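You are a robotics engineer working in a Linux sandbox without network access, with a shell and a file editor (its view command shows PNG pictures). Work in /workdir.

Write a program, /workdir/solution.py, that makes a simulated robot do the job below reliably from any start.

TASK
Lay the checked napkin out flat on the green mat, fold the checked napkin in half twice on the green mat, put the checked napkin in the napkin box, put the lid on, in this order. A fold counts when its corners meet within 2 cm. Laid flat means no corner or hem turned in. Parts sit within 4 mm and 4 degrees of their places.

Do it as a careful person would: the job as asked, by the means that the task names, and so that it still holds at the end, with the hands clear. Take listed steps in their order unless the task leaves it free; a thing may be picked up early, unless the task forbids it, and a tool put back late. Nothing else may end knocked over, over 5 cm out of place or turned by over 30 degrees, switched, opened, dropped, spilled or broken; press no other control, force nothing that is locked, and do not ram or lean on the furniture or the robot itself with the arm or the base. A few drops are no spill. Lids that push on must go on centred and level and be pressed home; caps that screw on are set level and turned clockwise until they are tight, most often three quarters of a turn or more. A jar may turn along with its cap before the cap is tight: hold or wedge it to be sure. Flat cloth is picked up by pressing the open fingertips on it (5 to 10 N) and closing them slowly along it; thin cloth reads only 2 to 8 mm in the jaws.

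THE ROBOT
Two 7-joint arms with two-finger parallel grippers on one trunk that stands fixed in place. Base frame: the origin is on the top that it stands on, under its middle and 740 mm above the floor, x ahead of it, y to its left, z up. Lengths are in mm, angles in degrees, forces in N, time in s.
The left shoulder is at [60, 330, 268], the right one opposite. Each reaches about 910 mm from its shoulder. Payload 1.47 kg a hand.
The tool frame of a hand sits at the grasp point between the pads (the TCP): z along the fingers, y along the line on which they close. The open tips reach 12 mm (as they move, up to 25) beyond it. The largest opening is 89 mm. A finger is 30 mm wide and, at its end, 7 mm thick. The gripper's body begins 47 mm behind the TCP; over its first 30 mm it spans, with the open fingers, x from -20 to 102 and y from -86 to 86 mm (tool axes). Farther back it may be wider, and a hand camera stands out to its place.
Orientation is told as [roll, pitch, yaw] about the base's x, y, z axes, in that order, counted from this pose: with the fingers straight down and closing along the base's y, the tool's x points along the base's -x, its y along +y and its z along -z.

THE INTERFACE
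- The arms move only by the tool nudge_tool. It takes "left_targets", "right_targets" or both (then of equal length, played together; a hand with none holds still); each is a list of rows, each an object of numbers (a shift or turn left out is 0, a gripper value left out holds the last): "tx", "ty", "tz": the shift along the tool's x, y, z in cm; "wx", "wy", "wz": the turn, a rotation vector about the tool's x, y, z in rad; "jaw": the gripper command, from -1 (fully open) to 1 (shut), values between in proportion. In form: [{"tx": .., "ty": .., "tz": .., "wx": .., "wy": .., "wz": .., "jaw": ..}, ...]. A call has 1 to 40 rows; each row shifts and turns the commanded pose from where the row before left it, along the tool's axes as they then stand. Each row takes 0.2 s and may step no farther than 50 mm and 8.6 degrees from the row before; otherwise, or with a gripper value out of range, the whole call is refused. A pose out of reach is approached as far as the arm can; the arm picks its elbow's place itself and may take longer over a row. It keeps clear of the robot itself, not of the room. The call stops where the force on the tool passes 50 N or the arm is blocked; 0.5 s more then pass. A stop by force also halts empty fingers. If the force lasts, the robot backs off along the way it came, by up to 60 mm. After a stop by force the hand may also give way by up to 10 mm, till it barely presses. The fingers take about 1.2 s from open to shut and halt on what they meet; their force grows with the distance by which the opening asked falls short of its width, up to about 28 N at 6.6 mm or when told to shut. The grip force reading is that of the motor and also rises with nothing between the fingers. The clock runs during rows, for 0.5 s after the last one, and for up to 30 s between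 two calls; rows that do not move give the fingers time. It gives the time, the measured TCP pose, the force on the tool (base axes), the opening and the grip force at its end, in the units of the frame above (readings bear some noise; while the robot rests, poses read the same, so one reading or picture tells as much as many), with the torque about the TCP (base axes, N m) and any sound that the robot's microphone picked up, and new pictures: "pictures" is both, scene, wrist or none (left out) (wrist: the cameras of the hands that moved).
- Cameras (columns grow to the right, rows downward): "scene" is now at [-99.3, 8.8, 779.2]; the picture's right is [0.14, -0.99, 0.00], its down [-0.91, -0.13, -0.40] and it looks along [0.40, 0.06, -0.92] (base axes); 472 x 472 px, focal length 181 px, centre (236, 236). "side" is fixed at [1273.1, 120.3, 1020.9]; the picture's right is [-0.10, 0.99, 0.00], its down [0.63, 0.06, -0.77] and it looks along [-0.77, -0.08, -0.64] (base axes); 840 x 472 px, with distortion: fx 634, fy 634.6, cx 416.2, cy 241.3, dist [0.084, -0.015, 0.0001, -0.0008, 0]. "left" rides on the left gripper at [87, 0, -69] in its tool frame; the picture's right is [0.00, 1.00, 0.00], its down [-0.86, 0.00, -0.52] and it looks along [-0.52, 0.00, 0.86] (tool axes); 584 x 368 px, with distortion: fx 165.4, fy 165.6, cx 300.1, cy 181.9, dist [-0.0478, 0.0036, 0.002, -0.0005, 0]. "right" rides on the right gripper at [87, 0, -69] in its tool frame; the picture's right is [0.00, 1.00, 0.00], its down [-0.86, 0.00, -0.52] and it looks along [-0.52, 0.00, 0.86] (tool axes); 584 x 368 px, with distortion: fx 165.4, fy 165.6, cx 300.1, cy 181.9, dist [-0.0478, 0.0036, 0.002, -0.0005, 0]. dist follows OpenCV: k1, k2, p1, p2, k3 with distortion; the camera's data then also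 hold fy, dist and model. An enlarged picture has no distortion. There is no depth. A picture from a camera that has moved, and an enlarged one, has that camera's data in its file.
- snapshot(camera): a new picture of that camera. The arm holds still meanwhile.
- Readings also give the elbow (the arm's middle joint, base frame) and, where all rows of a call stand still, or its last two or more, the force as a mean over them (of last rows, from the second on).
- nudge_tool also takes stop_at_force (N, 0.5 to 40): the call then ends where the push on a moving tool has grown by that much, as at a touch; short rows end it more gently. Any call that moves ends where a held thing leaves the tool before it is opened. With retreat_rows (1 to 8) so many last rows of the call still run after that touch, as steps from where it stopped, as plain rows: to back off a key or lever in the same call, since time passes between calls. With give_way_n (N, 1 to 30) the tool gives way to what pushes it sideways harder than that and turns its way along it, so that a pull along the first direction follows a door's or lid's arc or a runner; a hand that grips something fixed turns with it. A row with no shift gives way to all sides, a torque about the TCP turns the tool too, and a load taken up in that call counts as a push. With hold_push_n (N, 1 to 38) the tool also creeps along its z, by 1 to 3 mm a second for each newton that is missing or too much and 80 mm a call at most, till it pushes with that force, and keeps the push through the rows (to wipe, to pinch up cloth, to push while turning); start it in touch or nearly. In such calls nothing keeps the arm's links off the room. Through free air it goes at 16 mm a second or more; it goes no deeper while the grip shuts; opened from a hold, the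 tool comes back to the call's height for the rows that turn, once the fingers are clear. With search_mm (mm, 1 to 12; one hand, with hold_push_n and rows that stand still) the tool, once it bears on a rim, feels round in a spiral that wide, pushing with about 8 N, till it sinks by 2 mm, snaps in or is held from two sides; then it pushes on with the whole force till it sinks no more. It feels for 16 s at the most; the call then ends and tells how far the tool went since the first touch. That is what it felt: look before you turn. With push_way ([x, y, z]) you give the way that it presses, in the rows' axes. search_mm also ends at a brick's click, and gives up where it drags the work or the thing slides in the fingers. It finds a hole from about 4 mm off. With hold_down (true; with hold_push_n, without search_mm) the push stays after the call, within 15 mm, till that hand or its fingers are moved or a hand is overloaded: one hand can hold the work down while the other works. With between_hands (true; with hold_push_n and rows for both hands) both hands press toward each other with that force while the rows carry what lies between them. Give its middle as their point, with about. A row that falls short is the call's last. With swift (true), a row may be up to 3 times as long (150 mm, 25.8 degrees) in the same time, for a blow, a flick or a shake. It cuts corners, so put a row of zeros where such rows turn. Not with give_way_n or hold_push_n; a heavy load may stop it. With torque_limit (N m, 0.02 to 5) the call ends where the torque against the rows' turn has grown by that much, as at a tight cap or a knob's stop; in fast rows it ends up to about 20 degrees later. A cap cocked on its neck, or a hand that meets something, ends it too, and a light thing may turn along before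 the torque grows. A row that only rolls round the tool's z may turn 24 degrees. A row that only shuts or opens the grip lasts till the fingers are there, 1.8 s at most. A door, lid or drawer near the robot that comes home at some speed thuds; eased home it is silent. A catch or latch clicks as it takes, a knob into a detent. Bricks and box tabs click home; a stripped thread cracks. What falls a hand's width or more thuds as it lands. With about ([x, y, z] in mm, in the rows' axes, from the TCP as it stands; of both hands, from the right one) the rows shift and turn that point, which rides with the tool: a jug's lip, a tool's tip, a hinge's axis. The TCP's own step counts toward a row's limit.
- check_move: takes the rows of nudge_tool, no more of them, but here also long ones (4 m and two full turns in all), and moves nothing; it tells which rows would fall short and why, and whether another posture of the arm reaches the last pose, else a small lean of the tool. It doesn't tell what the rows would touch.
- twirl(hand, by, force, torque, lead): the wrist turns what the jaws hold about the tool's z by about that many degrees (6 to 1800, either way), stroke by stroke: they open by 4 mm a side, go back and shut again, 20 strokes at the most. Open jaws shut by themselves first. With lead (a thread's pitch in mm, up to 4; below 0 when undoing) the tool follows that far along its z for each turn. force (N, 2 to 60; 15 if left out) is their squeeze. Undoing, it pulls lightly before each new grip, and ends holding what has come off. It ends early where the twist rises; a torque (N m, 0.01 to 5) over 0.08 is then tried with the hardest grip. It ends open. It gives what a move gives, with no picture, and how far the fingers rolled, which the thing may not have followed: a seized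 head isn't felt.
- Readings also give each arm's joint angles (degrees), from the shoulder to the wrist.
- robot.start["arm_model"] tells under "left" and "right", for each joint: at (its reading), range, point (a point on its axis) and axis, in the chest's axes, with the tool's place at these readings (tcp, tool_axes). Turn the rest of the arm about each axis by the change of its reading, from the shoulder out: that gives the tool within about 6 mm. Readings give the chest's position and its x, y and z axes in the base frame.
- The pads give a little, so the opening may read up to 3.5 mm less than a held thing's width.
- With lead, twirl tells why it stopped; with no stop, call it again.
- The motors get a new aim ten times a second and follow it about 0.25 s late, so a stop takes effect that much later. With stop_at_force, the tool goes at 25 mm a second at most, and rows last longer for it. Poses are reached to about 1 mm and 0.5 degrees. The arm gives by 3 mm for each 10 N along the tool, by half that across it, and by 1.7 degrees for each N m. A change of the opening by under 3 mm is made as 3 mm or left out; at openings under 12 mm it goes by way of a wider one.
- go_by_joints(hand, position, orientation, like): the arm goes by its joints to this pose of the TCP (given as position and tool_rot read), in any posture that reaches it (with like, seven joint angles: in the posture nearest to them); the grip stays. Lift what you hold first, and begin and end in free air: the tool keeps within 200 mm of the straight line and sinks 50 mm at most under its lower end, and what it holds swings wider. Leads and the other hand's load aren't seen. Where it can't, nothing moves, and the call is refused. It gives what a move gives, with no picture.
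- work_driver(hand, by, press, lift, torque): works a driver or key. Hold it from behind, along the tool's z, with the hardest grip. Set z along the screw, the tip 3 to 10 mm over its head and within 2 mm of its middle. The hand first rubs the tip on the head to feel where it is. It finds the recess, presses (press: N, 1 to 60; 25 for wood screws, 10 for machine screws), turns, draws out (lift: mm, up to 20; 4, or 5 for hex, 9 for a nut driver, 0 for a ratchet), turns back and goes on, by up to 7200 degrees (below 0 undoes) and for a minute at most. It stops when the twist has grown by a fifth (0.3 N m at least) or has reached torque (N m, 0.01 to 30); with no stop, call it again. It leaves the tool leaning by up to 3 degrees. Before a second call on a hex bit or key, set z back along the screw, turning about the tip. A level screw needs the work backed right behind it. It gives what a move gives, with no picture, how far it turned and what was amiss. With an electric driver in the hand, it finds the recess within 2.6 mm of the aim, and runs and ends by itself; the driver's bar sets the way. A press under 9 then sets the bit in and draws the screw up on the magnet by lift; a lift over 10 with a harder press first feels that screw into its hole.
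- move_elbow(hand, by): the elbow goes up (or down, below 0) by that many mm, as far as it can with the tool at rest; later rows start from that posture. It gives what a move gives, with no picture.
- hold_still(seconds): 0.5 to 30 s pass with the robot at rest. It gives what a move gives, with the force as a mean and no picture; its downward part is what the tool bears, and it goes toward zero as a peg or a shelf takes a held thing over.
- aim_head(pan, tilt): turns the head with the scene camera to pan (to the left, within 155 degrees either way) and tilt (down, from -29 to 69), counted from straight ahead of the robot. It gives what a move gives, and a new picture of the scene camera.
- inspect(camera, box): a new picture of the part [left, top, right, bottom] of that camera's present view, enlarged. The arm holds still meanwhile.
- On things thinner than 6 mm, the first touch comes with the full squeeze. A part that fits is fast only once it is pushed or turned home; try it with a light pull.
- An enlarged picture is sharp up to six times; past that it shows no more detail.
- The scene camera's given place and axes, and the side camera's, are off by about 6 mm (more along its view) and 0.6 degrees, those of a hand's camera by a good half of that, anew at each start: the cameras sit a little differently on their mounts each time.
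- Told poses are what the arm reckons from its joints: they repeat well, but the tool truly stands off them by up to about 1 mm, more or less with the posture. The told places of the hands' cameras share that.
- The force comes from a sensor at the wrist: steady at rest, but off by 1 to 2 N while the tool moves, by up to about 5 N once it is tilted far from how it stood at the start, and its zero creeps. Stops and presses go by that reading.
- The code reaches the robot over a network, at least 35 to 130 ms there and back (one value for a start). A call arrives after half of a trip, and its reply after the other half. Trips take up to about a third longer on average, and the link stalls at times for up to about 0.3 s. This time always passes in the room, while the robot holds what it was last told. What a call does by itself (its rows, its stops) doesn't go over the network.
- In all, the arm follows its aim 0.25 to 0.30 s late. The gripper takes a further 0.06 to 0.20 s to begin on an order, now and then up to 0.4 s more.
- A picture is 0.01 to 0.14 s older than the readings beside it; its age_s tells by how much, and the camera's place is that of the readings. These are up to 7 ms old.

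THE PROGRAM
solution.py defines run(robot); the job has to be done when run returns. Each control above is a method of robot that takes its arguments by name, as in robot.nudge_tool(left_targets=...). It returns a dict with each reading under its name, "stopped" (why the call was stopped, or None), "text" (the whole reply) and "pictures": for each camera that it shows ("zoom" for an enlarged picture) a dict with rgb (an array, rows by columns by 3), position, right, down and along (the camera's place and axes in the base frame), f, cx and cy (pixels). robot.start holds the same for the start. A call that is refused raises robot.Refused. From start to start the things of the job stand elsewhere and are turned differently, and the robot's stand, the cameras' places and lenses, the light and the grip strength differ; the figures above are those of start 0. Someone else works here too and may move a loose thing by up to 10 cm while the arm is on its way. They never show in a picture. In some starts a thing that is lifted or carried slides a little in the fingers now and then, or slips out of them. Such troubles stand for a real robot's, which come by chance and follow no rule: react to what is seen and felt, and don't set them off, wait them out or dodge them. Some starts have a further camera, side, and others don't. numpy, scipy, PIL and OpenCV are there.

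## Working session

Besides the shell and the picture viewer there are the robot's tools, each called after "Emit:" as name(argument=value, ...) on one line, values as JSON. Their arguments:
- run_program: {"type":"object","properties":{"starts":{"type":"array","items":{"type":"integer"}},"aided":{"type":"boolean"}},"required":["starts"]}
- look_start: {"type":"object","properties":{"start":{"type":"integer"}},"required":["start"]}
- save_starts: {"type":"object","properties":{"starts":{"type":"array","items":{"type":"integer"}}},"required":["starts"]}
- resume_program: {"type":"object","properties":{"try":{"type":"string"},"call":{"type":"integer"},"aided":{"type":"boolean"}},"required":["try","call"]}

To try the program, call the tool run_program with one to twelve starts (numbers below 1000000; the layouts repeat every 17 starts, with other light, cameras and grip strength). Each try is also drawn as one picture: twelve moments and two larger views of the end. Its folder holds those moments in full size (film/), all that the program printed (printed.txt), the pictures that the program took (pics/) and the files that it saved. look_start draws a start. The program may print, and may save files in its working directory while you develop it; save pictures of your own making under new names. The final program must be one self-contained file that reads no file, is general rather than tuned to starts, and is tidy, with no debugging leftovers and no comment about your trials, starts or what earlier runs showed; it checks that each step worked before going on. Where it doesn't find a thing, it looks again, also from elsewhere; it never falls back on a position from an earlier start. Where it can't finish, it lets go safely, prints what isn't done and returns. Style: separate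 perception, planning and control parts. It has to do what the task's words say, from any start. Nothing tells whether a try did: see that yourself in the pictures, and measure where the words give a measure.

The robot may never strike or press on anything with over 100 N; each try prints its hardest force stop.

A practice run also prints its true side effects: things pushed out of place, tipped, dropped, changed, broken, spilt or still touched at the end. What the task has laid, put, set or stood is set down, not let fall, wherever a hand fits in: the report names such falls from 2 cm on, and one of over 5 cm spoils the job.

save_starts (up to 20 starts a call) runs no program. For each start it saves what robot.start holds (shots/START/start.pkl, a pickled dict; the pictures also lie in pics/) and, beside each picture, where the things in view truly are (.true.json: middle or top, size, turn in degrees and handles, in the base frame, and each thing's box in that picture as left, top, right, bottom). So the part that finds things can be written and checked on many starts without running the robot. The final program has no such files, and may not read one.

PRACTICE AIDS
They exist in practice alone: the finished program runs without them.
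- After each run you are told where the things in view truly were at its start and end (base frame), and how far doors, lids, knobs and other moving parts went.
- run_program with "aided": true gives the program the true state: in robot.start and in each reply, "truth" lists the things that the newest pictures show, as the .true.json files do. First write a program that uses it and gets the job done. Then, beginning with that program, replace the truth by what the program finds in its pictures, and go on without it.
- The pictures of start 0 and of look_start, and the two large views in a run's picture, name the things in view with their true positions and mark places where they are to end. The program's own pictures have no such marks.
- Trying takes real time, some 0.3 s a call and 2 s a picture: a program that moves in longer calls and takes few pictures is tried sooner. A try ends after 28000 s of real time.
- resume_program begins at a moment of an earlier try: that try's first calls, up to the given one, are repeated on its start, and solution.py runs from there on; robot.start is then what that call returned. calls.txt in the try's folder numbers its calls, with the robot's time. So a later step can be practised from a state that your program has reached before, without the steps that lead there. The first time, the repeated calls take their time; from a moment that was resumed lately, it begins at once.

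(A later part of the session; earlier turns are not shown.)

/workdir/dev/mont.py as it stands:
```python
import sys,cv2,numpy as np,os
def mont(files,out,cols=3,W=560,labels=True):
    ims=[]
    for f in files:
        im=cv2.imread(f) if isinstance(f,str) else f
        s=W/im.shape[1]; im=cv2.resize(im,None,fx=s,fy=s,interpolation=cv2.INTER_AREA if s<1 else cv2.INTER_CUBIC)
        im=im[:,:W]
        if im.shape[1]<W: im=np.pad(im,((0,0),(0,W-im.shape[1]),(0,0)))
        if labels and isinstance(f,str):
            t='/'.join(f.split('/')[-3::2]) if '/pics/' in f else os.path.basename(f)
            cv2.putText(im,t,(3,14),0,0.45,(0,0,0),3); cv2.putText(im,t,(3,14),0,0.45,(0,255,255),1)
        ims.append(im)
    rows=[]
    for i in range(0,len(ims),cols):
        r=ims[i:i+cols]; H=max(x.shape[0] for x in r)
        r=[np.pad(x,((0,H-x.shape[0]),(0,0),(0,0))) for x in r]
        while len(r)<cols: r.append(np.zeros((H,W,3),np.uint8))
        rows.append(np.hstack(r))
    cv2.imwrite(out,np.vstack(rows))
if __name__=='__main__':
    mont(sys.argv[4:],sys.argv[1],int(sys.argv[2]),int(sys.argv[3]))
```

```bash
cd /workdir; sed -n 215,500p src/b_see.py; cat dev/hook.py
```

```text
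    Gives the block and the mount, or None where too little of the outline agrees.
    """
    def unpack(x):
        fitted = replace(block, centre=block.centre + x[:2], yaw=block.yaw + x[2], side=block.side + x[3])
        return fitted, mount + x[4:] if calibrate else mount

    def misfit(x):
        fitted, corrected = unpack(x)
        parts = [edge_misfit(View(p, corrected), fitted, f) for p, f in zip(pictures, finds)]
        return np.concatenate(parts + [x[3:] * prior])

    prior = np.array([1.] + ([0.15] * 3 + [1.5] * 3) * calibrate)
    x = np.zeros(3 + len(prior))
    for reach in reaches:
        fitted, corrected = unpack(x)
        finds = [block_edges(View(p, corrected), fitted, reach) for p in pictures]
        if sum(map(len, finds)) < 30:
            return None
        x = least_squares(misfit, x, loss='soft_l1' if reach > 10 else 'cauchy', f_scale=0.5).x
    agreeing = np.vstack(finds)[np.abs(misfit(x)[:-len(prior)]) < 1.5]
    sides = np.bincount(agreeing[:, 0].astype(int) % 4, minlength=4)
    return unpack(x) if np.sort(sides)[1] >= 6 else None


def find_clutter(view, mat, block):
    """The convex outlines of the other things that stand on the wood round a block."""
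    top = TopView(view, (110, block.centre[1] - 450), (mat.high[0] + 30, block.centre[1] + 450), step=4.)
    wood = top.seen & ~top.inside(replace(block, side=block.side + 50).corners())
    wood &= np.maximum(mat.low - top.xy, top.xy - mat.high).max(-1) > 16
    for shoulder in SHOULDER.values():
        wood &= np.linalg.norm(top.xy - shoulder, axis=-1) > 110
    tint, light = warmth(top.rgb), top.rgb.sum(-1)
    tint, light = tint / np.percentile(tint[wood], 70), light / np.median(light[wood])
    pale = tidy(wood & (tint < 0.5) & (light > 0.7) & ~is_blue(top.rgb), cv2.MORPH_CLOSE, 3)
    count, labels = cv2.connectedComponents(tidy(pale, cv2.MORPH_OPEN, 3).astype(np.uint8))
    outlines = []
    for blob in (labels == k for k in range(1, count)):
        grown = tidy(blob, cv2.MORPH_DILATE, 7)
        glare = (wood & grown & (np.abs(tint - 0.6) < 0.1)).sum() > 0.4 * (wood & grown & ~blob).sum()
        if blob.sum() > 60 and np.percentile(light[blob], 75) > 1 and not glare:
            outlines.append(top.places(cv2.approxPolyDP(cv2.convexHull(largest_contour(grown)), 1, True)))
    return outlines


# ----- napkin -------------------------------------------------------------------------

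OUTLINE_STEP = 2.


@dataclass
class Corner:
    """A tip of the cloth's outline; `quality` tells how much it looks like a corner of the napkin."""
    place: np.ndarray
    index: int
    back: np.ndarray
    ahead: np.ndarray
    angle: float
    quality: float

    @property
    def inward(self):
        return unit(self.back + self.ahead)

    @property
    def clear(self):
        return self.quality > 0.4


@dataclass
class Cloth:
    """The napkin from above; its outline runs anticlockwise."""
    top: TopView
    mask: np.ndarray
    outline: np.ndarray
    weave: np.ndarray
    corners: list = field(default_factory=list)

    @property
    def share(self):
        """How much of the flat napkin's area it covers."""
        return float(self.mask.sum() * self.top.step ** 2) / NAPKIN ** 2

    @property
    def centre(self):
        return self.top.xy[self.mask].mean(0)

    def along_outline(self, index, start, stop):
        """The outline from `start` to `stop` mm after the point `index`; before it where negative."""
        steps = np.arange(start, stop + np.sign(stop - start), np.sign(stop - start) * OUTLINE_STEP)
        return self.outline[(index + np.round(steps / OUTLINE_STEP).astype(int)) % len(self.outline)]

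    def covers(self, places):
        return self.top.read(self.mask, np.asarray(places))

    def run_to_edge(self, starts, direction):
        """How far lines from the starts mostly run before they leave the cloth."""
        steps = np.arange(0, 130, 0.5)
        on_cloth = self.covers(starts[:, None] + steps[:, None] * direction) & (steps < steps[-1])
        return float(np.median(steps[on_cloth.argmin(1)]))

    def corner_near(self, place, inward_a, inward_b, leeway=20):
        """Where the two edges meet that leave a corner near a place roughly along the given ways."""
        for depth, nearest in ((leeway + 10, leeway), (25, 10), (25, 8)):
            offsets = np.arange(nearest, nearest + 27, 3)[:, None]
            for along, across in ((inward_a, inward_b), (inward_b, inward_a)):
                place = place + (depth - self.run_to_edge(place + depth * along + offsets * across, -along)) * along
        return place

    def weave_at(self, place, radius=30):
        near = self.weave[np.linalg.norm(self.top.xy - place, axis=-1) < radius]
        return near.sum() / (np.abs(near).sum() + 1e-6)

    def follows_checks(self, place, along):
        """From 1 where the checks round a place run with a direction to -1 where they run aslant."""
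        return float((self.weave_at(place) * np.exp(-4j * np.radians(heading(along)))).real)

    def along_checks(self, place, along):
        """The run of the checks round a place that is nearest to a direction."""
        return turned(along, wrap(np.angle(self.weave_at(place), deg=True) / 4 - heading(along), 90))

    def between_stripes(self, place, across):
        """The nearest place in a direction where one stripe of the checks ends and the next begins."""
        steps, offsets = np.arange(-38, 39), np.arange(-9, 10)
        patch = self.top.read(self.top.rgb, place + steps[:, None, None] * across + offsets[:, None] * left_of(across))
        shade, window = greenness(patch).mean(1), np.hanning(len(steps))
        wave = (window * (shade - np.average(shade, weights=window))) @ np.exp(1j * np.pi * steps / STRIPE)
        return place + wrap((np.angle(wave) / np.pi + 0.5) * STRIPE, STRIPE) * across


def cloth_mask(top, mat):
    """Where the napkin is: told from the mat by its colour, and from the wood by its pale checks."""
    rgb = cv2.GaussianBlur(top.rgb, (0, 0), 0.8)
    depth = np.minimum((top.xy - mat.low).min(-1), (mat.high - top.xy).min(-1))
    green = is_green(rgb) & (depth > 0)
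    if not green.any():
        return np.zeros_like(green)
    limit = 0.3 * np.median(greenness(rgb)[green])
    not_mat = (greenness(rgb) < limit) & (warmth(rgb) > -0.02) & (rgb.sum(-1) > 60)
    mask = not_mat & (depth > 6)
    wood = (depth < -12) & (warmth(rgb) > 0.1)
    if wood.any():
        pale = not_mat & (depth <= 6) & (warmth(rgb) < 0.55 * np.median(warmth(rgb)[wood]))
        pale = tidy(pale, cv2.MORPH_OPEN, 9)
        mask |= tidy(mask | pale, cv2.MORPH_CLOSE, 35) & not_mat & (depth <= 6)
    for shoulder in SHOULDER.values():
        mask &= np.linalg.norm(top.xy - shoulder, axis=-1) > 95
    mask &= tidy(tidy(tidy(mask, cv2.MORPH_CLOSE, 3), cv2.MORPH_OPEN, 13), cv2.MORPH_DILATE, 11)
    return tidy(tidy(mask, cv2.MORPH_OPEN, 5), cv2.MORPH_CLOSE, 5)


def cloth_from(top, mask):
    contour = largest_contour(mask)
    if contour is None or cv2.contourArea(contour) < 2500:
        return None
    mask = cv2.drawContours(np.zeros(top.seen.shape, np.uint8), [contour], -1, 1, -1) > 0
    cloth = Cloth(top, mask, even_outline(top.places(contour)), weave_of(top, mask))
    cloth.corners = find_corners(cloth)
    return cloth


def find_cloth(view, mat, window=None):
    top = TopView(view, *(window or (mat.low - 30, mat.high + 30)), z=1.)
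    return cloth_from(top, cloth_mask(top, mat))


def find_packed_cloth(view, box):
    """The napkin as far as it lies within the rim of the box, seen from above."""
    top = TopView(view, box.centre - 170, box.centre + 170, z=7.)
    rgb = cv2.GaussianBlur(top.rgb, (0, 0), 0.8)
    floor = top.seen & top.inside(replace(box, side=BOX_INSIDE - 2).corners())
    return cloth_from(top, tidy(floor & (warmth(rgb) > -0.02) & ~is_green(rgb), cv2.MORPH_OPEN, 5))


def even_outline(points):
    if np.sum(points[:, 0] * np.roll(points[:, 1], -1) - points[:, 1] * np.roll(points[:, 0], -1)) < 0:
        points = points[::-1]
    points = sum(np.roll(points, k, 0) for k in range(-2, 3)) / 5
    run = np.concatenate([[0], np.cumsum(np.linalg.norm(np.diff(points, axis=0), axis=1))])
    steps = np.arange(0, run[-1], OUTLINE_STEP)
    return np.stack([np.interp(steps, run, points[:, k]) for k in range(2)], 1)


def weave_of(top, mask):
    """The run of the checks at each place: a complex number with four times their heading."""
    shade = cv2.GaussianBlur(np.log(top.rgb[..., 1:].sum(-1) + 20), (0, 0), 1.5)
    slope = cv2.Sobel(shade, cv2.CV_32F, 0, 1) + 1j * cv2.Sobel(shade, cv2.CV_32F, 1, 0)
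    inner = tidy(mask, cv2.MORPH_ERODE, 11)
    strength = np.minimum(np.abs(slope), np.percentile(np.abs(slope)[mask], 85)) ** 2
    return inner * strength * np.exp(4j * np.angle(slope))


def find_corners(cloth):
    outline, span = cloth.outline, int(26 / OUTLINE_STEP)
    back, ahead = np.roll(outline, span, 0) - outline, np.roll(outline, -span, 0) - outline
    angles = np.degrees(np.arctan2(back[:, 1], back[:, 0]) - np.arctan2(ahead[:, 1], ahead[:, 0])) % 360
    sharpest = np.min([np.roll(angles, k) for k in range(-span, span + 1)], 0)
    corners = []
    for index in np.flatnonzero((angles == sharpest) & (angles < 145)):
        (a, way_a, rough_a), (b, way_b, rough_b) = (
            fit_line(cloth.along_outline(index, sign * 6, sign * 42)) for sign in (-1, 1))
        angle = (heading(way_a) - heading(way_b)) % 360
        place = crossing(a, way_a, b, way_b)
        blunt = length(place - outline[index])
        checks = cloth.follows_checks(outline[index] + 32 * unit(way_a + way_b),
                                      turned(unit(way_a + way_b), 45))
        quality = (np.exp(-((angle - 90) / 24) ** 2 - (max(rough_a, rough_b) / 2.5) ** 2 - (blunt / 10) ** 2)
                   * np.clip(0.4 + checks, 0, 1))
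        corners.append(Corner(place if blunt < 5 else outline[index], index, way_a, way_b, angle, quality))
    return corners


def outer_square(cloth):
    """The corners, anticlockwise, of the four straight lines that the outline mostly runs along."""
    rough = cv2.boxPoints(cv2.minAreaRect(cloth.outline.astype(np.float32))).astype(float)
    if left_of(rough[1] - rough[0]) @ (rough[2] - rough[1]) < 0:
        rough = rough[::-1]
    sides = list(zip(rough, np.roll(rough, -1, 0)))
    nearest = np.argmin([distance_to_segment(cloth.outline, a, b) for a, b in sides], 0)
    lines = []
    for k, (a, b) in enumerate(sides):
        points = cloth.outline[nearest == k]
        if len(points) < 10:
            return rough
        line = cv2.fitLine(points.astype(np.float32), cv2.DIST_HUBER, 0, 0.01, 0.01)[:, 0].astype(float)
        lines.append((line[2:], line[:2]))
    return np.array([crossing(*lines[k - 1], *lines[k]) for k in range(4)])


def cloth_corners(cloth):
    """The corners of a napkin that lies square, in the order of `outer_square`."""
    rough = outer_square(cloth)
    return np.array([cloth.corner_near(p, unit(rough[k - 1] - p), unit(rough[k - 3] - p)) for k, p in enumerate(rough)])


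def side_lengths(corners):
    return np.linalg.norm(np.roll(corners, -1, 0) - corners, axis=1)


def straying(cloth, corners):
    """How far the outline strays from a quadrangle."""
    to_sides = [distance_to_segment(cloth.outline, a, b) for a, b in zip(corners, np.roll(corners, -1, 0))]
    return float(np.min(to_sides, 0).max())


def shortfalls(cloth, corners):
    """How far short the outline falls of each corner of a quadrangle."""
    return np.linalg.norm(cloth.outline[:, None] - corners, axis=-1).min(0)


def skew(corners):
    """By how much the first diagonal of a quadrangle is longer than the second."""
    return length(corners[0] - corners[2]) - length(corners[1] - corners[3])


def unevenness(cloth):
    """By how much the outline misses that of the flat napkin; zero or less with no corner or hem turned in."""
    corners = outer_square(cloth)
    DEV.note('flat?', side_lengths(corners), 'stray', straying(cloth, corners), 'short', shortfalls(cloth, corners), 'skew', skew(corners), 'share', round(cloth.share, 2).__repr__())
    return max(NAPKIN - side_lengths(corners).min(), straying(cloth, corners) - 8.5,
               shortfalls(cloth, corners).max() - 9, (abs(skew(corners)) - 22) / 3)


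def is_spread(cloth):
    """Whether the outline shows no more than waves and narrow flaps, which stroking can open."""
    corners = outer_square(cloth)
    return (side_lengths(corners).min() > NAPKIN - 28 and straying(cloth, corners) < 17
            and shortfalls(cloth, corners).max() < 20)


def misfold(cloth, times):
    """By how much the outline misses that of the napkin folded in half once or twice with its edges meeting."""
    corners = outer_square(cloth)
    DEV.note('FOLD', times, side_lengths(corners), straying(cloth, corners), shortfalls(cloth, corners))
    excess = np.sort(side_lengths(corners)) - NAPKIN / np.array([2, 2, 2, 2] if times == 2 else [2, 2, 1, 1])
    allowed = [15, 15, 15, 15] if times == 2 else [15, 15, 23, 23]
    return max(*excess - allowed, -10 - excess.min(), straying(cloth, corners) - 11, shortfalls(cloth, corners).max() - 15)


def rim_is_clear(view, box):
    """Whether the rim of the box shows all round, so that no cloth hangs over it."""
    top = TopView(view, box.centre - 170, box.centre + 170, z=BOX.top)
    corners = replace(box, side=BOX.side - 3).corners()
    rim = np.linspace(corners, np.roll(corners, -1, 0), 50)
    DEV.note('RIM', top.read(tidy(is_blue(top.rgb), cv2.MORPH_DILATE, 9) | ~top.seen, rim).mean(0) * 100)
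    return top.read(tidy(is_blue(top.rgb), cv2.MORPH_DILATE, 9) | ~top.seen, rim).mean(0).min() > 0.7


# ---- development hook (not in the final program) ----
import time as _time, pickle as _pickle, glob as _glob, traceback as _tb, os as _os
np.set_printoptions(precision=1, suppress=True, linewidth=220)
class _Dev:
    def __init__(s): s.f=open('log.txt','a',buffering=1); s.n=0; s.k=0; s.t0=_time.time(); s.truth={}; s.clock=0; s.base=0
    def note(s,*a): print('  NOTE',*[round(float(x),1) if isinstance(x,(float,np.floating)) else x for x in a],file=s.f)
    def show(s,cloth,marks=None,text=''):
        t=cloth.top; im=np.ascontiguousarray(np.clip(t.rgb,0,255).astype(np.uint8)[::-1,::-1,::-1]); H,W=im.shape[:2]
        px=lambda p:(int(round(W-1-(p[1]-t.low[1])/t.step)),int(round(H-1-(p[0]-t.low[0])/t.step)))
        if marks is None: s.k+=1; s.cloth=cloth
        for c in cloth.corners:
            if c.quality>0.15: cv2.putText(im,'%d'%(c.quality*100),px(c.place-c.inward*24+[-6,14]),0,0.6,(0,0,255) if c.quality>0.4 else (255,0,0),2)
        for p in (marks if marks is not None else []): cv2.drawMarker(im,px(p),(0,0,0),cv2.MARKER_CROSS,16,2)
        for p in s.truth.get('checked napkin',{}).get('own_corners',[]): cv2.circle(im,px(p),3,(255,255,0),1)
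        cv2.putText(im,f'call {s.n+s.base} '+text,(4,H-8),0,0.6,(255,255,255),2)
        cv2.imwrite(f'top_{s.k:02d}.png',im)
        if text: s.note('plan',text)
    def plan(s,lay):
        s.show(s.cloth,lay.hold.places,f"{lay.hold.kind}{' FLIP' if lay.hold.flip else ''} w{lay.hold.width:.0f} {''.join(h[0] for h in lay.grasp.yaws)} t{lay.turn:.0f} c{heading(lay.course):.0f} {lay.profile[0][0]:.0f}")
    def save(s,view,tag): cv2.imwrite(f'peek_{s.n+s.base:04d}_{tag}.png',view.picture['rgb'][:,:,::-1])
    def stage(s,job,name,extra=None):
        st={k:v for k,v in job.__dict__.items() if k not in('arms','eyes')}; st['extra']=extra
        st['history']=[(l.hold.__dict__,l.grasp.yaws,l.turn,l.course,l.origin,l.profile) for l in job.history]
        st['blocks']={k:dict(v.__dict__) for k,v in job.blocks.items()}; st['homes']={k:dict(v.__dict__) for k,v in job.homes.items()}; st['mat']=dict(job.mat.__dict__)
        _pickle.dump((s.clock,st,job.eyes.mounts,job.arms.aim),open(f'state_{s.n+s.base:04d}.pkl','wb')); s.note('STAGE',name,'call',s.n+s.base)
        if s.clock>MAXCLOCK+{'unfold':0,'packed':60}.get(name,1e9): raise GiveUp('dev time cap')
    def restore(s,job,folder):
        clock=job.arms.readings['clock']; best=None
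        for f in sorted(_glob.glob(f'/workdir/runs/{folder}/state_*.pkl')):
            d=_pickle.load(open(f,'rb'))
            if d[0]<=clock+0.3: best=d; s.base=int(f[-8:-4])
        c,st,mounts,aim=best; job.__dict__.update(st); job.eyes.mounts=mounts
        job.blocks={k:Block(**v) for k,v in st['blocks'].items()}; job.homes={k:Block(**v) for k,v in st.get('homes',{}).items()}; job.mat=Mat(**st['mat'])
        job.history=[Lay(Grasp(Hold(**{k:v for k,v in a.items() if k in Hold.__dataclass_fields__}),y),*r) for a,y,*r in st.get('history',[])]
        s.note('restored',c,clock)
    def peek(s,arms,tag,on=True,box=(210,130,390,270)):
        if PEEK and on:
            for h in HANDS:
                d=arms.call('inspect',camera=h,box=list(box)); cv2.imwrite(f'peek_{s.n+s.base:04d}_{tag}_{h[0]}.png',d['pictures']['zoom']['rgb'][:,:,::-1])
    def shot(s,arms,h,tag,box=(200,130,400,270)):
        if PEEK: d=arms.call('inspect',camera=h,box=list(box)); cv2.imwrite(f'peek_{s.n+s.base:04d}_{tag}_{h[0]}.png',d['pictures']['zoom']['rgb'][:,:,::-1])
    def corners(s,job,lay,tag):
        hands=list(lay.grasp.yaws)
        if PEEK and tag not in('before','end'):
            for h in (hands if tag=='pinched' else hands[-1:]):
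                d=job.arms.call('inspect',camera=h,box=[110,50,490,310]); cv2.imwrite(f'peek_{s.n+s.base:04d}_{tag}_{h[0]}.png',d['pictures']['zoom']['rgb'][:,:,::-1])
        if 'checked napkin' not in s.truth: return
        C=np.array(s.truth['checked napkin']['own_corners'],float)
        o,c=(lay.grasp.middle,lay.hold.inward) if tag in('before','pinched','tent') else (lay.origin,-lay.course)
        if tag=='before':
            u=(C[:,:2]-o)@c; v=(C[:,:2]-o)@left_of(c); s.order=np.lexsort((v,u>u.mean())) if len(hands)==2 else np.arange(4)
        C=C[s.order]; s.note('REL',tag,np.round(np.c_[(C[:,:2]-o)@c,(C[:,:2]-o)@left_of(c),C[:,2]]).astype(int).tolist())
        if tag=='end':
            D=np.linalg.norm(C[:,None]-C,axis=-1); s.note('RESULT',np.round(np.sort(D[np.triu_indices(4,1)])).astype(int).tolist(),'top',s.truth['checked napkin']['top_z'])
    def variant(s,k):
        V=[(32,2.9,8),(32,2.0,13),(22,2.9,8),(32,4.0,8)]
        return V[(s.n+k)%4] if k else V[s.pick%4]
    def lay(s,grasp): return Lay(grasp,0,-grasp.hold.inward,grasp.middle,[(0,0)])
    def rel(s,grasp,tag):
        if 'checked napkin' not in s.truth: return
        C=np.array(s.truth['checked napkin']['own_corners'],float)[s.order]; o,c=grasp.middle,grasp.hold.inward
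        s.note('REL',tag,np.round(np.c_[(C[:,:2]-o)@c,(C[:,:2]-o)@left_of(c),C[:,2]]).astype(int).tolist())
    def wrap(s,robot):
        dev=s; s.pick=int(abs(robot.start['left_position'][0])*10)
        class Proxy:
            start=robot.start; Refused=robot.Refused
            def __getattr__(p,name):
                def f(**k):
                    d=getattr(robot,name)(**k); dev.n+=1; dev.clock=d.get('clock',dev.clock)
                    opts={a:b for a,b in k.items() if 'targets' not in a}; rows=len(k.get('left_targets') or k.get('right_targets') or [])
                    hs=[h for h in HANDS if h+'_targets' in k and name!='check_move']
                    print(f"[{dev.n+dev.base} {_time.time()-dev.t0:.0f}s c{dev.clock}] {name[:5]} {rows or ''} {opts or ''}",*[f"{h[0]}:{np.array(d[h+'_position'])} {np.array(d[h+'_tool_rot'])} F{d[h+'_force']} M{d[h+'_moment']} o{d[h+'_opening']} g{d[h+'_gripper_force']:.0f} j{[round(x) for x in d[h+'_joint angles'][2::2]]}" for h in hs],file=dev.f)
                    for l in d['text'].split('\n'):
                        if not l.startswith(('left_','right_','clock','chest','head ')) and 'times; it has' not in l and 'joints allow' not in l and l!='taken' and 'stops so far' not in l: print('    !',l,file=dev.f)
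                    for t in d.get('truth') or []:
                        if 'centre' in t and d.get('pictures') and 'shirt' not in t['name']:
                            old=dev.truth.get(t['name']); dev.truth[t['name']]=t
                            if 'own_corners' in t:
                                if old is None or old['own_corners']!=t['own_corners']:
                                    C=np.array(t['own_corners']); D=np.linalg.norm(C[:,None]-C,axis=-1)
                                    print('  TRUE napkin',C.astype(int).tolist(),'open',t['lies_open'],'top',t['top_z'],'d',np.round(D[[0,1,2,3,0,1],[1,2,3,0,2,3]]).astype(int).tolist(),file=dev.f)
                            elif old is None or (old['centre'],old['yaw'])!=(t['centre'],t['yaw']): print('  TRUE',t['name'],t['centre'],t['yaw'],'tilt',t.get('tilt'),t.get('foot_top_z'),file=dev.f)
                    return d
                return f
        return Proxy()
DEV=_Dev(); PEEK=True; MAXCLOCK=640
_run=run
def run(robot):
    try: (experiment if 'experiment' in globals() else _run)(DEV.wrap(robot))
    except Exception: DEV.note('EXCEPTION',_tb.format_exc()); print(_tb.format_exc()[-600:])
```

```bash
cd /workdir; python3 dev/sm.py runs/083_start32 runs/083_start29 | cut -c1-220; ls runs/083_start32 runs/083_start29 | head -120
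```

```text
== 083_start32
  . 100 0.21 z7,1,8,2 [113,33,181,166,83,182] h3c-90 t3c90 l3c180
  191 0.95 z5,17,6,4 [308,290,310,300,429,426] iron
  223 0.98 z4,4,1,1 [313,306,310,310,439,437] FLAT
  251 RESULT [3,5,311,312,313,314]  FOLD 1 [326 161 323 163] 2 [3 2 2 3] 
  300 RESULT [1,5,10,12,12,13]  FOLD 2 [168 171 165 162] 7 [6 9 2 3] 
  300 #161 SETBACK round the second fold is askew
  . 308 0.26 z11,1,1,10 [13,5,10,1,12,12] t3c90 l4c180 l3c0 l3c0 l3c0 l3c180
  489 0.84 z1,25,3,1 [289,261,308,269,418,378] hem rl t0 c0 -398
  517 0.94 z1,24,6,1 [286,282,306,306,439,393] hem lr t92 c180 -484
  562 0.96 z1,23,6,1 [273,286,292,307,437,380] hem rl t-90 c0 -398
  595 0.95 z1,19,4,1 [276,277,277,300,435,360] hem lr t95 c180 -484
  637 0.93 z1,21,2,1 [268,282,287,288,431,360] hem rl t-92 c0 -398
  659 #329 TROUBLE dev time cap
== 083_start29
  . 96 0.21 z7,1,20,1 [92,22,191,192,91,180] h3c90 t3c90 l4c0 l3c180
  206 0.8 z1,16,1,11 [296,281,275,230,416,342] hem lr t3 c180 -392
  240 0.95 z6,1,1,16 [304,307,281,276,443,378] hem lr t-82 c180 -392
  277 0.97 z7,1,8,19 [306,299,282,281,443,380] hem FLIP rl t-92 c180 -392
  287 #161 SETBACK stopped in row 17 (right hand): the held thing left the tool; the commanded pose is now the measu
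  . 309 0.31 z1,16,4,-24 [113,81,75,243,184,153] t3c90 l3c90
  378 0.83 z1,11,1,1 [265,299,267,220,414,319] hem lr t-93 c180 -392
  400 0.97 z1,8,6,1 [309,304,310,312,442,431] iron
  459 0.99 z1,7,1,1 [306,308,311,313,441,434] FLAT
  485 RESULT [4,8,309,312,312,315]  FOLD 1 [325 163 324 163] 3 [0 1 6 3 ] 
  525 RESULT [2,5,6,8,9,10]  FOLD 2 [161 168 164 162] 5 [6 5 8 5 ] 
  589 RESULT [2,7,9,11,12,13]  FOLD 2 [160 167 162 156] 5 [2 6 2 2] 
runs/083_start29:
calls.txt
film
film.png
log.txt
peek_0243_hang_l.png
peek_0260_open_l.png
peek_0262_swept_l.png
peek_0266_hang_l.png
peek_0294_scoop_l.png
peek_0296_scoop_l.png
peek_0298_scoop_l.png
peek_0300_scoop_l.png
pics
printed.txt
solution.py
state_0073.pkl
state_0085.pkl
state_0098.pkl
state_0111.pkl
state_0124.pkl
state_0137.pkl
state_0154.pkl
state_0170.pkl
state_0183.pkl
state_0200.pkl
state_0213.pkl
state_0248.pkl
state_0271.pkl
state_0310.pkl
state_0324.pkl
top_01.png
top_02.png
top_03.png
top_04.png
top_05.png
top_06.png
top_07.png
top_08.png
top_09.png
top_10.png
top_11.png
top_12.png
top_13.png
top_14.png
top_15.png
top_16.png

runs/083_start32:
calls.txt
film
film.png
log.txt
peek_0133_hang_r.png
peek_0150_open_l.png
peek_0152_swept_l.png
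peek_0156_hang_l.png
pics
printed.txt
solution.py
state_0073.pkl
state_0085.pkl
state_0098.pkl
state_0111.pkl
state_0138.pkl
state_0161.pkl
state_0166.pkl
state_0179.pkl
state_0192.pkl
state_0205.pkl
state_0218.pkl
state_0235.pkl
state_0248.pkl
state_0261.pkl
state_0278.pkl
state_0299.pkl
state_0312.pkl
state_0329.pkl
top_01.png
top_02.png
top_03.png
top_04.png
top_05.png
top_06.png
top_07.png
top_08.png
top_09.png
top_10.png
top_11.png
top_12.png
top_13.png
top_14.png
top_15.png
top_16.png
top_17.png
top_18.png
top_19.png
```

```bash
cd /workdir; python3 dev/mont.py v/m.png 4 480 runs/083_start32/top_1[2-9].png runs/083_start29/top_0[5-8].png; python3 - <<'E'
from PIL import Image
print(Image.open('/workdir/v/m.png').size)
E
```

```text
(1920, 1124)
```

View /workdir/v/m.png

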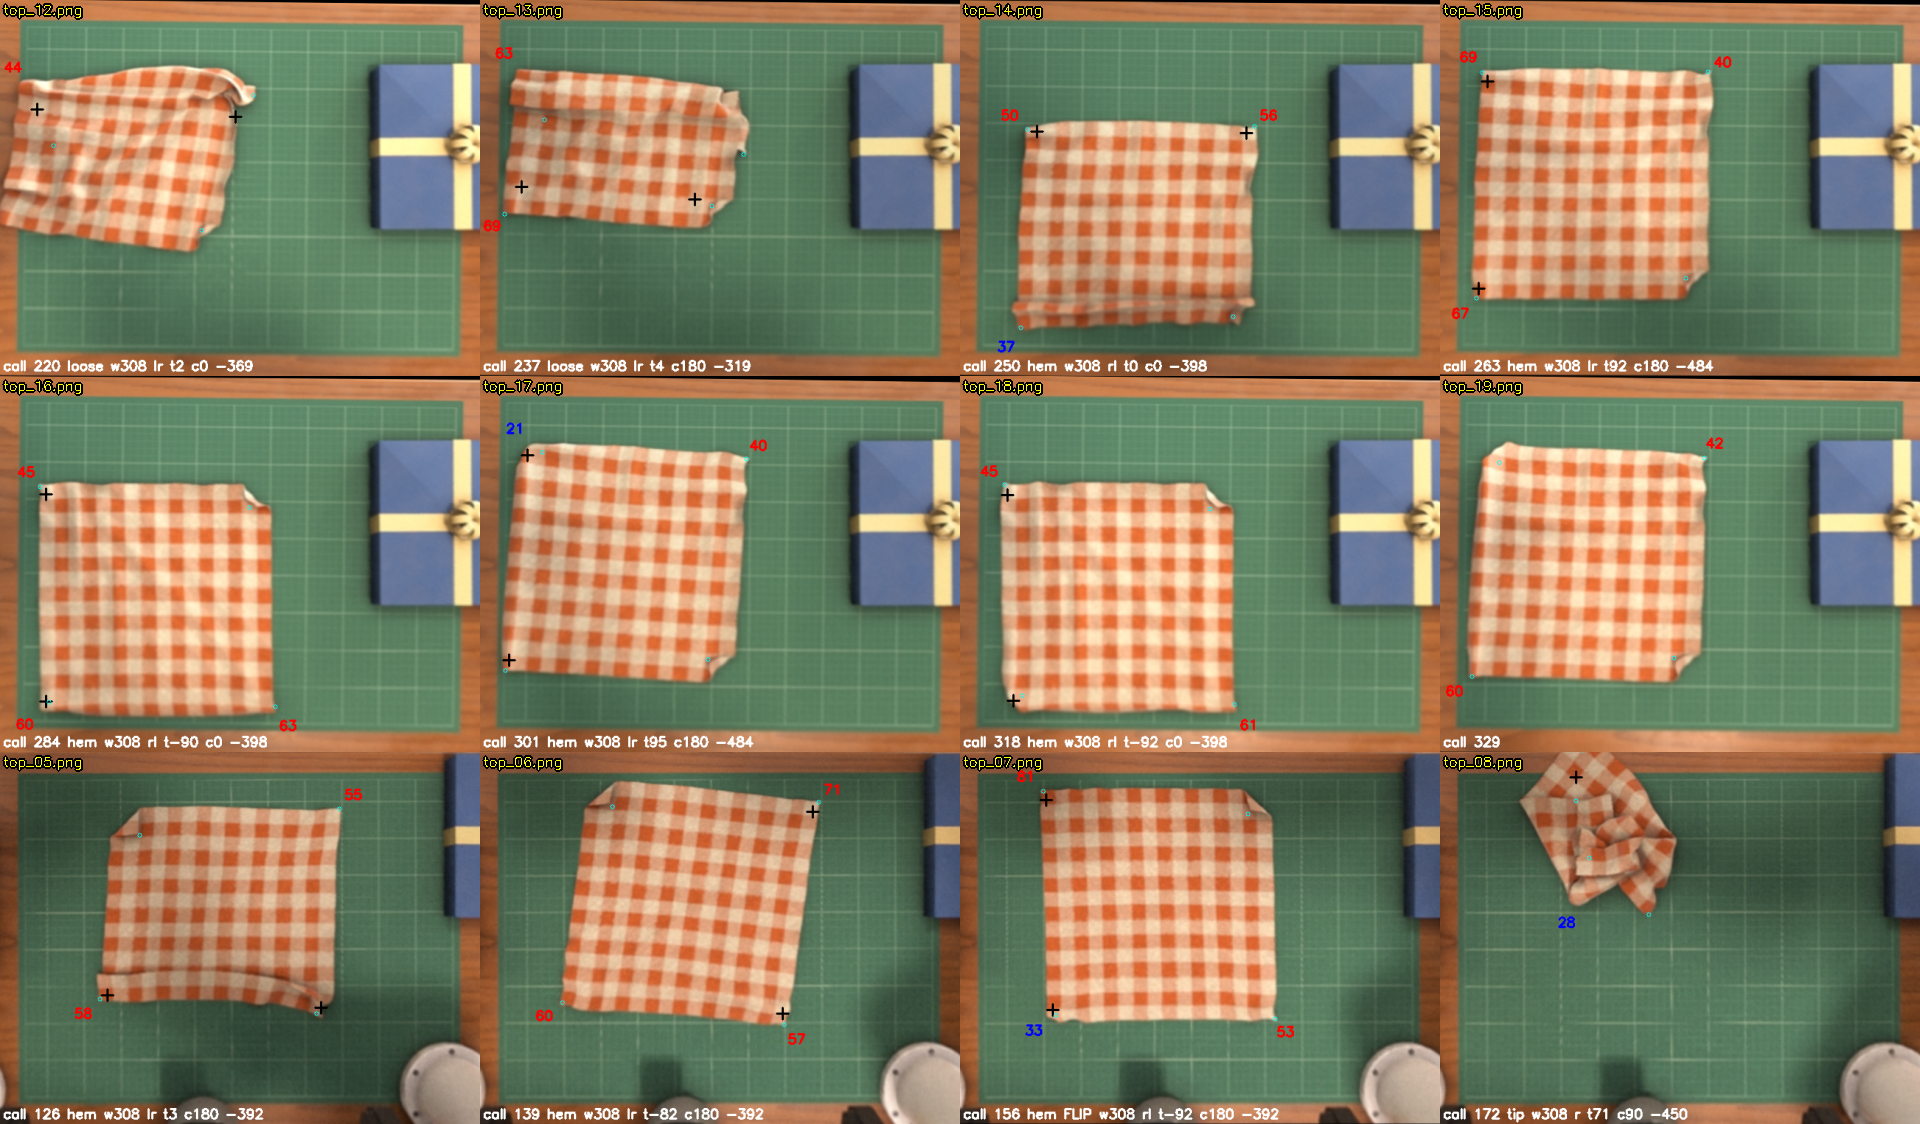

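```bash
cd /workdir; cat dev/lev.py; python3 dev/lev.py runs/08[123]* | cut -c1-250
```

```text
import glob,re,sys,numpy as np
np.set_printoptions(precision=1,suppress=True,linewidth=220)
def parse(l,h=None):
    m=re.search(r'(%s):\[([^\]]*)\] \[([^\]]*)\] F\[([^\]]*)\] M\[([^\]]*)\] o([\d.]+)'%(h or '[lr]'),l)
    if not m: return None
    f=lambda s:np.array([float(x) for x in s.replace(',',' ').split()])
    return m.group(1),f(m.group(2)),f(m.group(3)),f(m.group(4)),f(m.group(5)),float(m.group(6))
for f in sorted(sum((glob.glob(a+'/log.txt') for a in sys.argv[1:]),[])):
    L=open(f).read().split('\n')
    for i,l in enumerate(L):
        if 'INFO sweep' in l:
            k=i
            while 'REL before' not in L[k] and k>0: k-=1
            if k==0: continue
            before=np.array(eval(L[k].split('before')[1]))
            j=k+1
            while 'hold_push' not in L[j]: j+=1
            a=parse(L[j-1]); 
            if not a: continue
            h=a[0]
            while 'hold_push' in L[j+1] and parse(L[j+1],h): j+=1
            b=parse(L[j],h); c=parse(L[i-1],h) or parse(L[i-2],h)
            e=next((x for x in L[i:i+40] if 'REL end' in x),None)
            if not e or not c: continue
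            end=np.array(eval(e.split('end')[1]))
            y=np.radians(b[2][2]+90); inw=np.array([np.cos(y),np.sin(y)]); inw*=np.sign(inw[0]); n=np.array([-inw[1],inw[0]])
            dF,dM=b[3]-a[3],b[4]-a[4]
            lever=-(dM[:2]@n+0.017*(dF[:2]@inw))/dF[2]*1000
            tilt=b[2][:2]
            print(f.split('/')[1].ljust(12),h,'rot',b[2],'F',dF,'lever %4.0f'%lever,'o',c[5],'shift %4.1f'%((c[1]-b[1])[:2]@inw),'Fend',c[3]-a[3],'| before',before[:,0],'end',end[:,0],'diff %4.0f'%(end[2:,0].mean()-end[:2,0].mean()-(before[2:,0].mean()+before[:2,0].mean())))
082_start17  l rot [ -0.2   0.1 -92.3] F [-1.5  1.7  9.7] lever  -13 o 3.3 shift  1.1 Fend [-0.7 -0.4  7.6] | before [-155 -149  157  157] end [151 153 177 164] diff   14
082_start18  l rot [ -0.2   0.  -96.3] F [-1.2  1.9  9.8] lever  -17 o 3.1 shift  1.1 Fend [-0.6  0.3  7.7] | before [-155 -157  161  157] end [166 158 165 162] diff   -2
082_start19  l rot [  0.    0.1 -94.9] F [-1.   2.   9.7] lever  -12 o 8.0 shift  1.8 Fend [ 1.3 -0.2  5.4] | before [-152 -157  153  161] end [166 159 157 168] diff   -2
082_start21  l rot [ -0.1   0.  -91.6] F [-1.4  1.6 10.1] lever  -14 o 3.2 shift  0.9 Fend [-0.6 -0.1  8.2] | before [-147 -155  162  159] end [145 142 181 165] diff   20
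082_start25  l rot [ -0.3  -0.1 -92.6] F [-1.2  2.  11.8] lever  -18 o 3.0 shift  1.6 Fend [-1.  -0.3  9. ] | before [-153 -154  161  154] end [163 155 166 160] diff    0
082_start26  l rot [  0.1   0.  -91.2] F [0.3 1.8 4.6] lever  -14 o 5.3 shift  0.6 Fend [-0.3  0.3  6.4] | before [-147 -156  160  158] end [153 165 168 165] diff    0
082_start30  l rot [ -0.2  -0.1 -95.2] F [-1.4  1.3 10. ] lever  -12 o 6.1 shift  1.9 Fend [0.4 0.9 8.2] | before [-147 -156  158  159] end [156 153 152 159] diff   -6
082_start31  l rot [ -0.1   0.1 -95.3] F [-1.4  1.6  7.2] lever   -9 o 2.8 shift  2.1 Fend [ 0.6 -0.1  6.6] | before [-153 -158  160  154] end [161 157 166 162] diff    4
082_start33  l rot [  0.1  -0.1 -97.9] F [-0.8  1.4  5. ] lever  -25 o 10.0 shift  1.0 Fend [-2.4  0.8  5.3] | before [-159 -157  157  152] end [171 161 215 159] diff   24
083_start17  l rot [ -0.1  -0.1 -91.7] F [-1.7  0.8 11.6] lever  -13 o 9.6 shift  1.9 Fend [-0.6 -0.2  8.2] | before [-148 -152  153  157] end [171 167 171 171] diff   -3
083_start18  l rot [  0.    0.1 -97. ] F [-1.4  1.5  9. ] lever  -17 o 7.4 shift  2.2 Fend [0.2 0.1 7.6] | before [-143 -158  152  156] end [153 151 157 166] diff    6
083_start18  l rot [  0.   -0.1 -96.6] F [-1.   2.1  9.4] lever  -13 o 3.1 shift  1.3 Fend [ 0.8 -0.5  7.4] | before [-146 -156  160  152] end [161 157 161 144] diff  -12
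083_start20  l rot [  0.1   0.  -91.8] F [-0.7  1.9  9.8] lever  -15 o 6.7 shift  2.2 Fend [1.1 0.1 7.6] | before [-151 -155  162  158] end [159 153 161 156] diff   -4
083_start21  l rot [ -0.1   0.  -92.2] F [-1.9  1.1 10.1] lever  -11 o 3.2 shift  1.1 Fend [-1.1 -0.4  7.9] | before [-156 -150  162  157] end [146 161 182 169] diff   16
083_start21  l rot [ -0.2  -0.1 -91.2] F [-1.3  0.9 10.3] lever  -14 o 8.1 shift  0.8 Fend [-1.  -0.1  8.6] | before [-154 -150  155  159] end [152 143 167 185] diff   24
083_start22  l rot [ -0.1  -0.2 -95.8] F [-1.6  2.1 10.6] lever  -14 o 5.9 shift  2.0 Fend [-0.8 -0.1  9. ] | before [-152 -157  159  154] end [160 158 164 156] diff   -1
083_start23  l rot [  0.    0.1 -96.3] F [-1.1  1.8 12.6] lever   -9 o 3.2 shift  0.5 Fend [ 1.2 -0.9  5.9] | before [-156 -152  157  154] end [160 163 164 150] diff   -6
083_start24  l rot [ -0.1   0.  -96.2] F [-1.2  1.6 10.7] lever  -19 o 5.1 shift  1.5 Fend [-0.8  0.1  8.2] | before [-157 -152  157  156] end [170 153 168 167] diff    4
083_start25  l rot [ -0.2  -0.1 -92.6] F [-1.6  1.1  8.3] lever  -12 o 5.3 shift  1.8 Fend [-0.8  0.1  7.1] | before [-156 -156  160  158] end [163 157 167 165] diff    3
083_start27  l rot [ -0.1  -0.1 -98.7] F [-0.9  1.7  9.2] lever  -17 o 3.2 shift  1.8 Fend [0.8 0.  5.3] | before [-153 -156  161  158] end [162 154 163 153] diff   -5
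083_start29  l rot [ -0.1  -0.2 -91.1] F [-1.7  1.9 11.2] lever  -12 o 3.2 shift  1.7 Fend [-1.  -0.4  8.9] | before [-154 -157  158  155] end [161 159 164 165] diff    4
083_start31  l rot [  0.3  -0.3 -95.2] F [-0.4  1.4  9.2] lever   -6 o 5.6 shift  2.2 Fend [0.7 0.2 7.6] | before [-153 -154  161  155] end [161 151 166 149] diff   -3
083_start32  l rot [  0.1   0.  -99.3] F [-1.   0.8  8.7] lever  -14 o 4.1 shift  2.1 Fend [-1.1 -0.2  9. ] | before [-155 -157  158  155] end [167 161 168 169] diff    4
```

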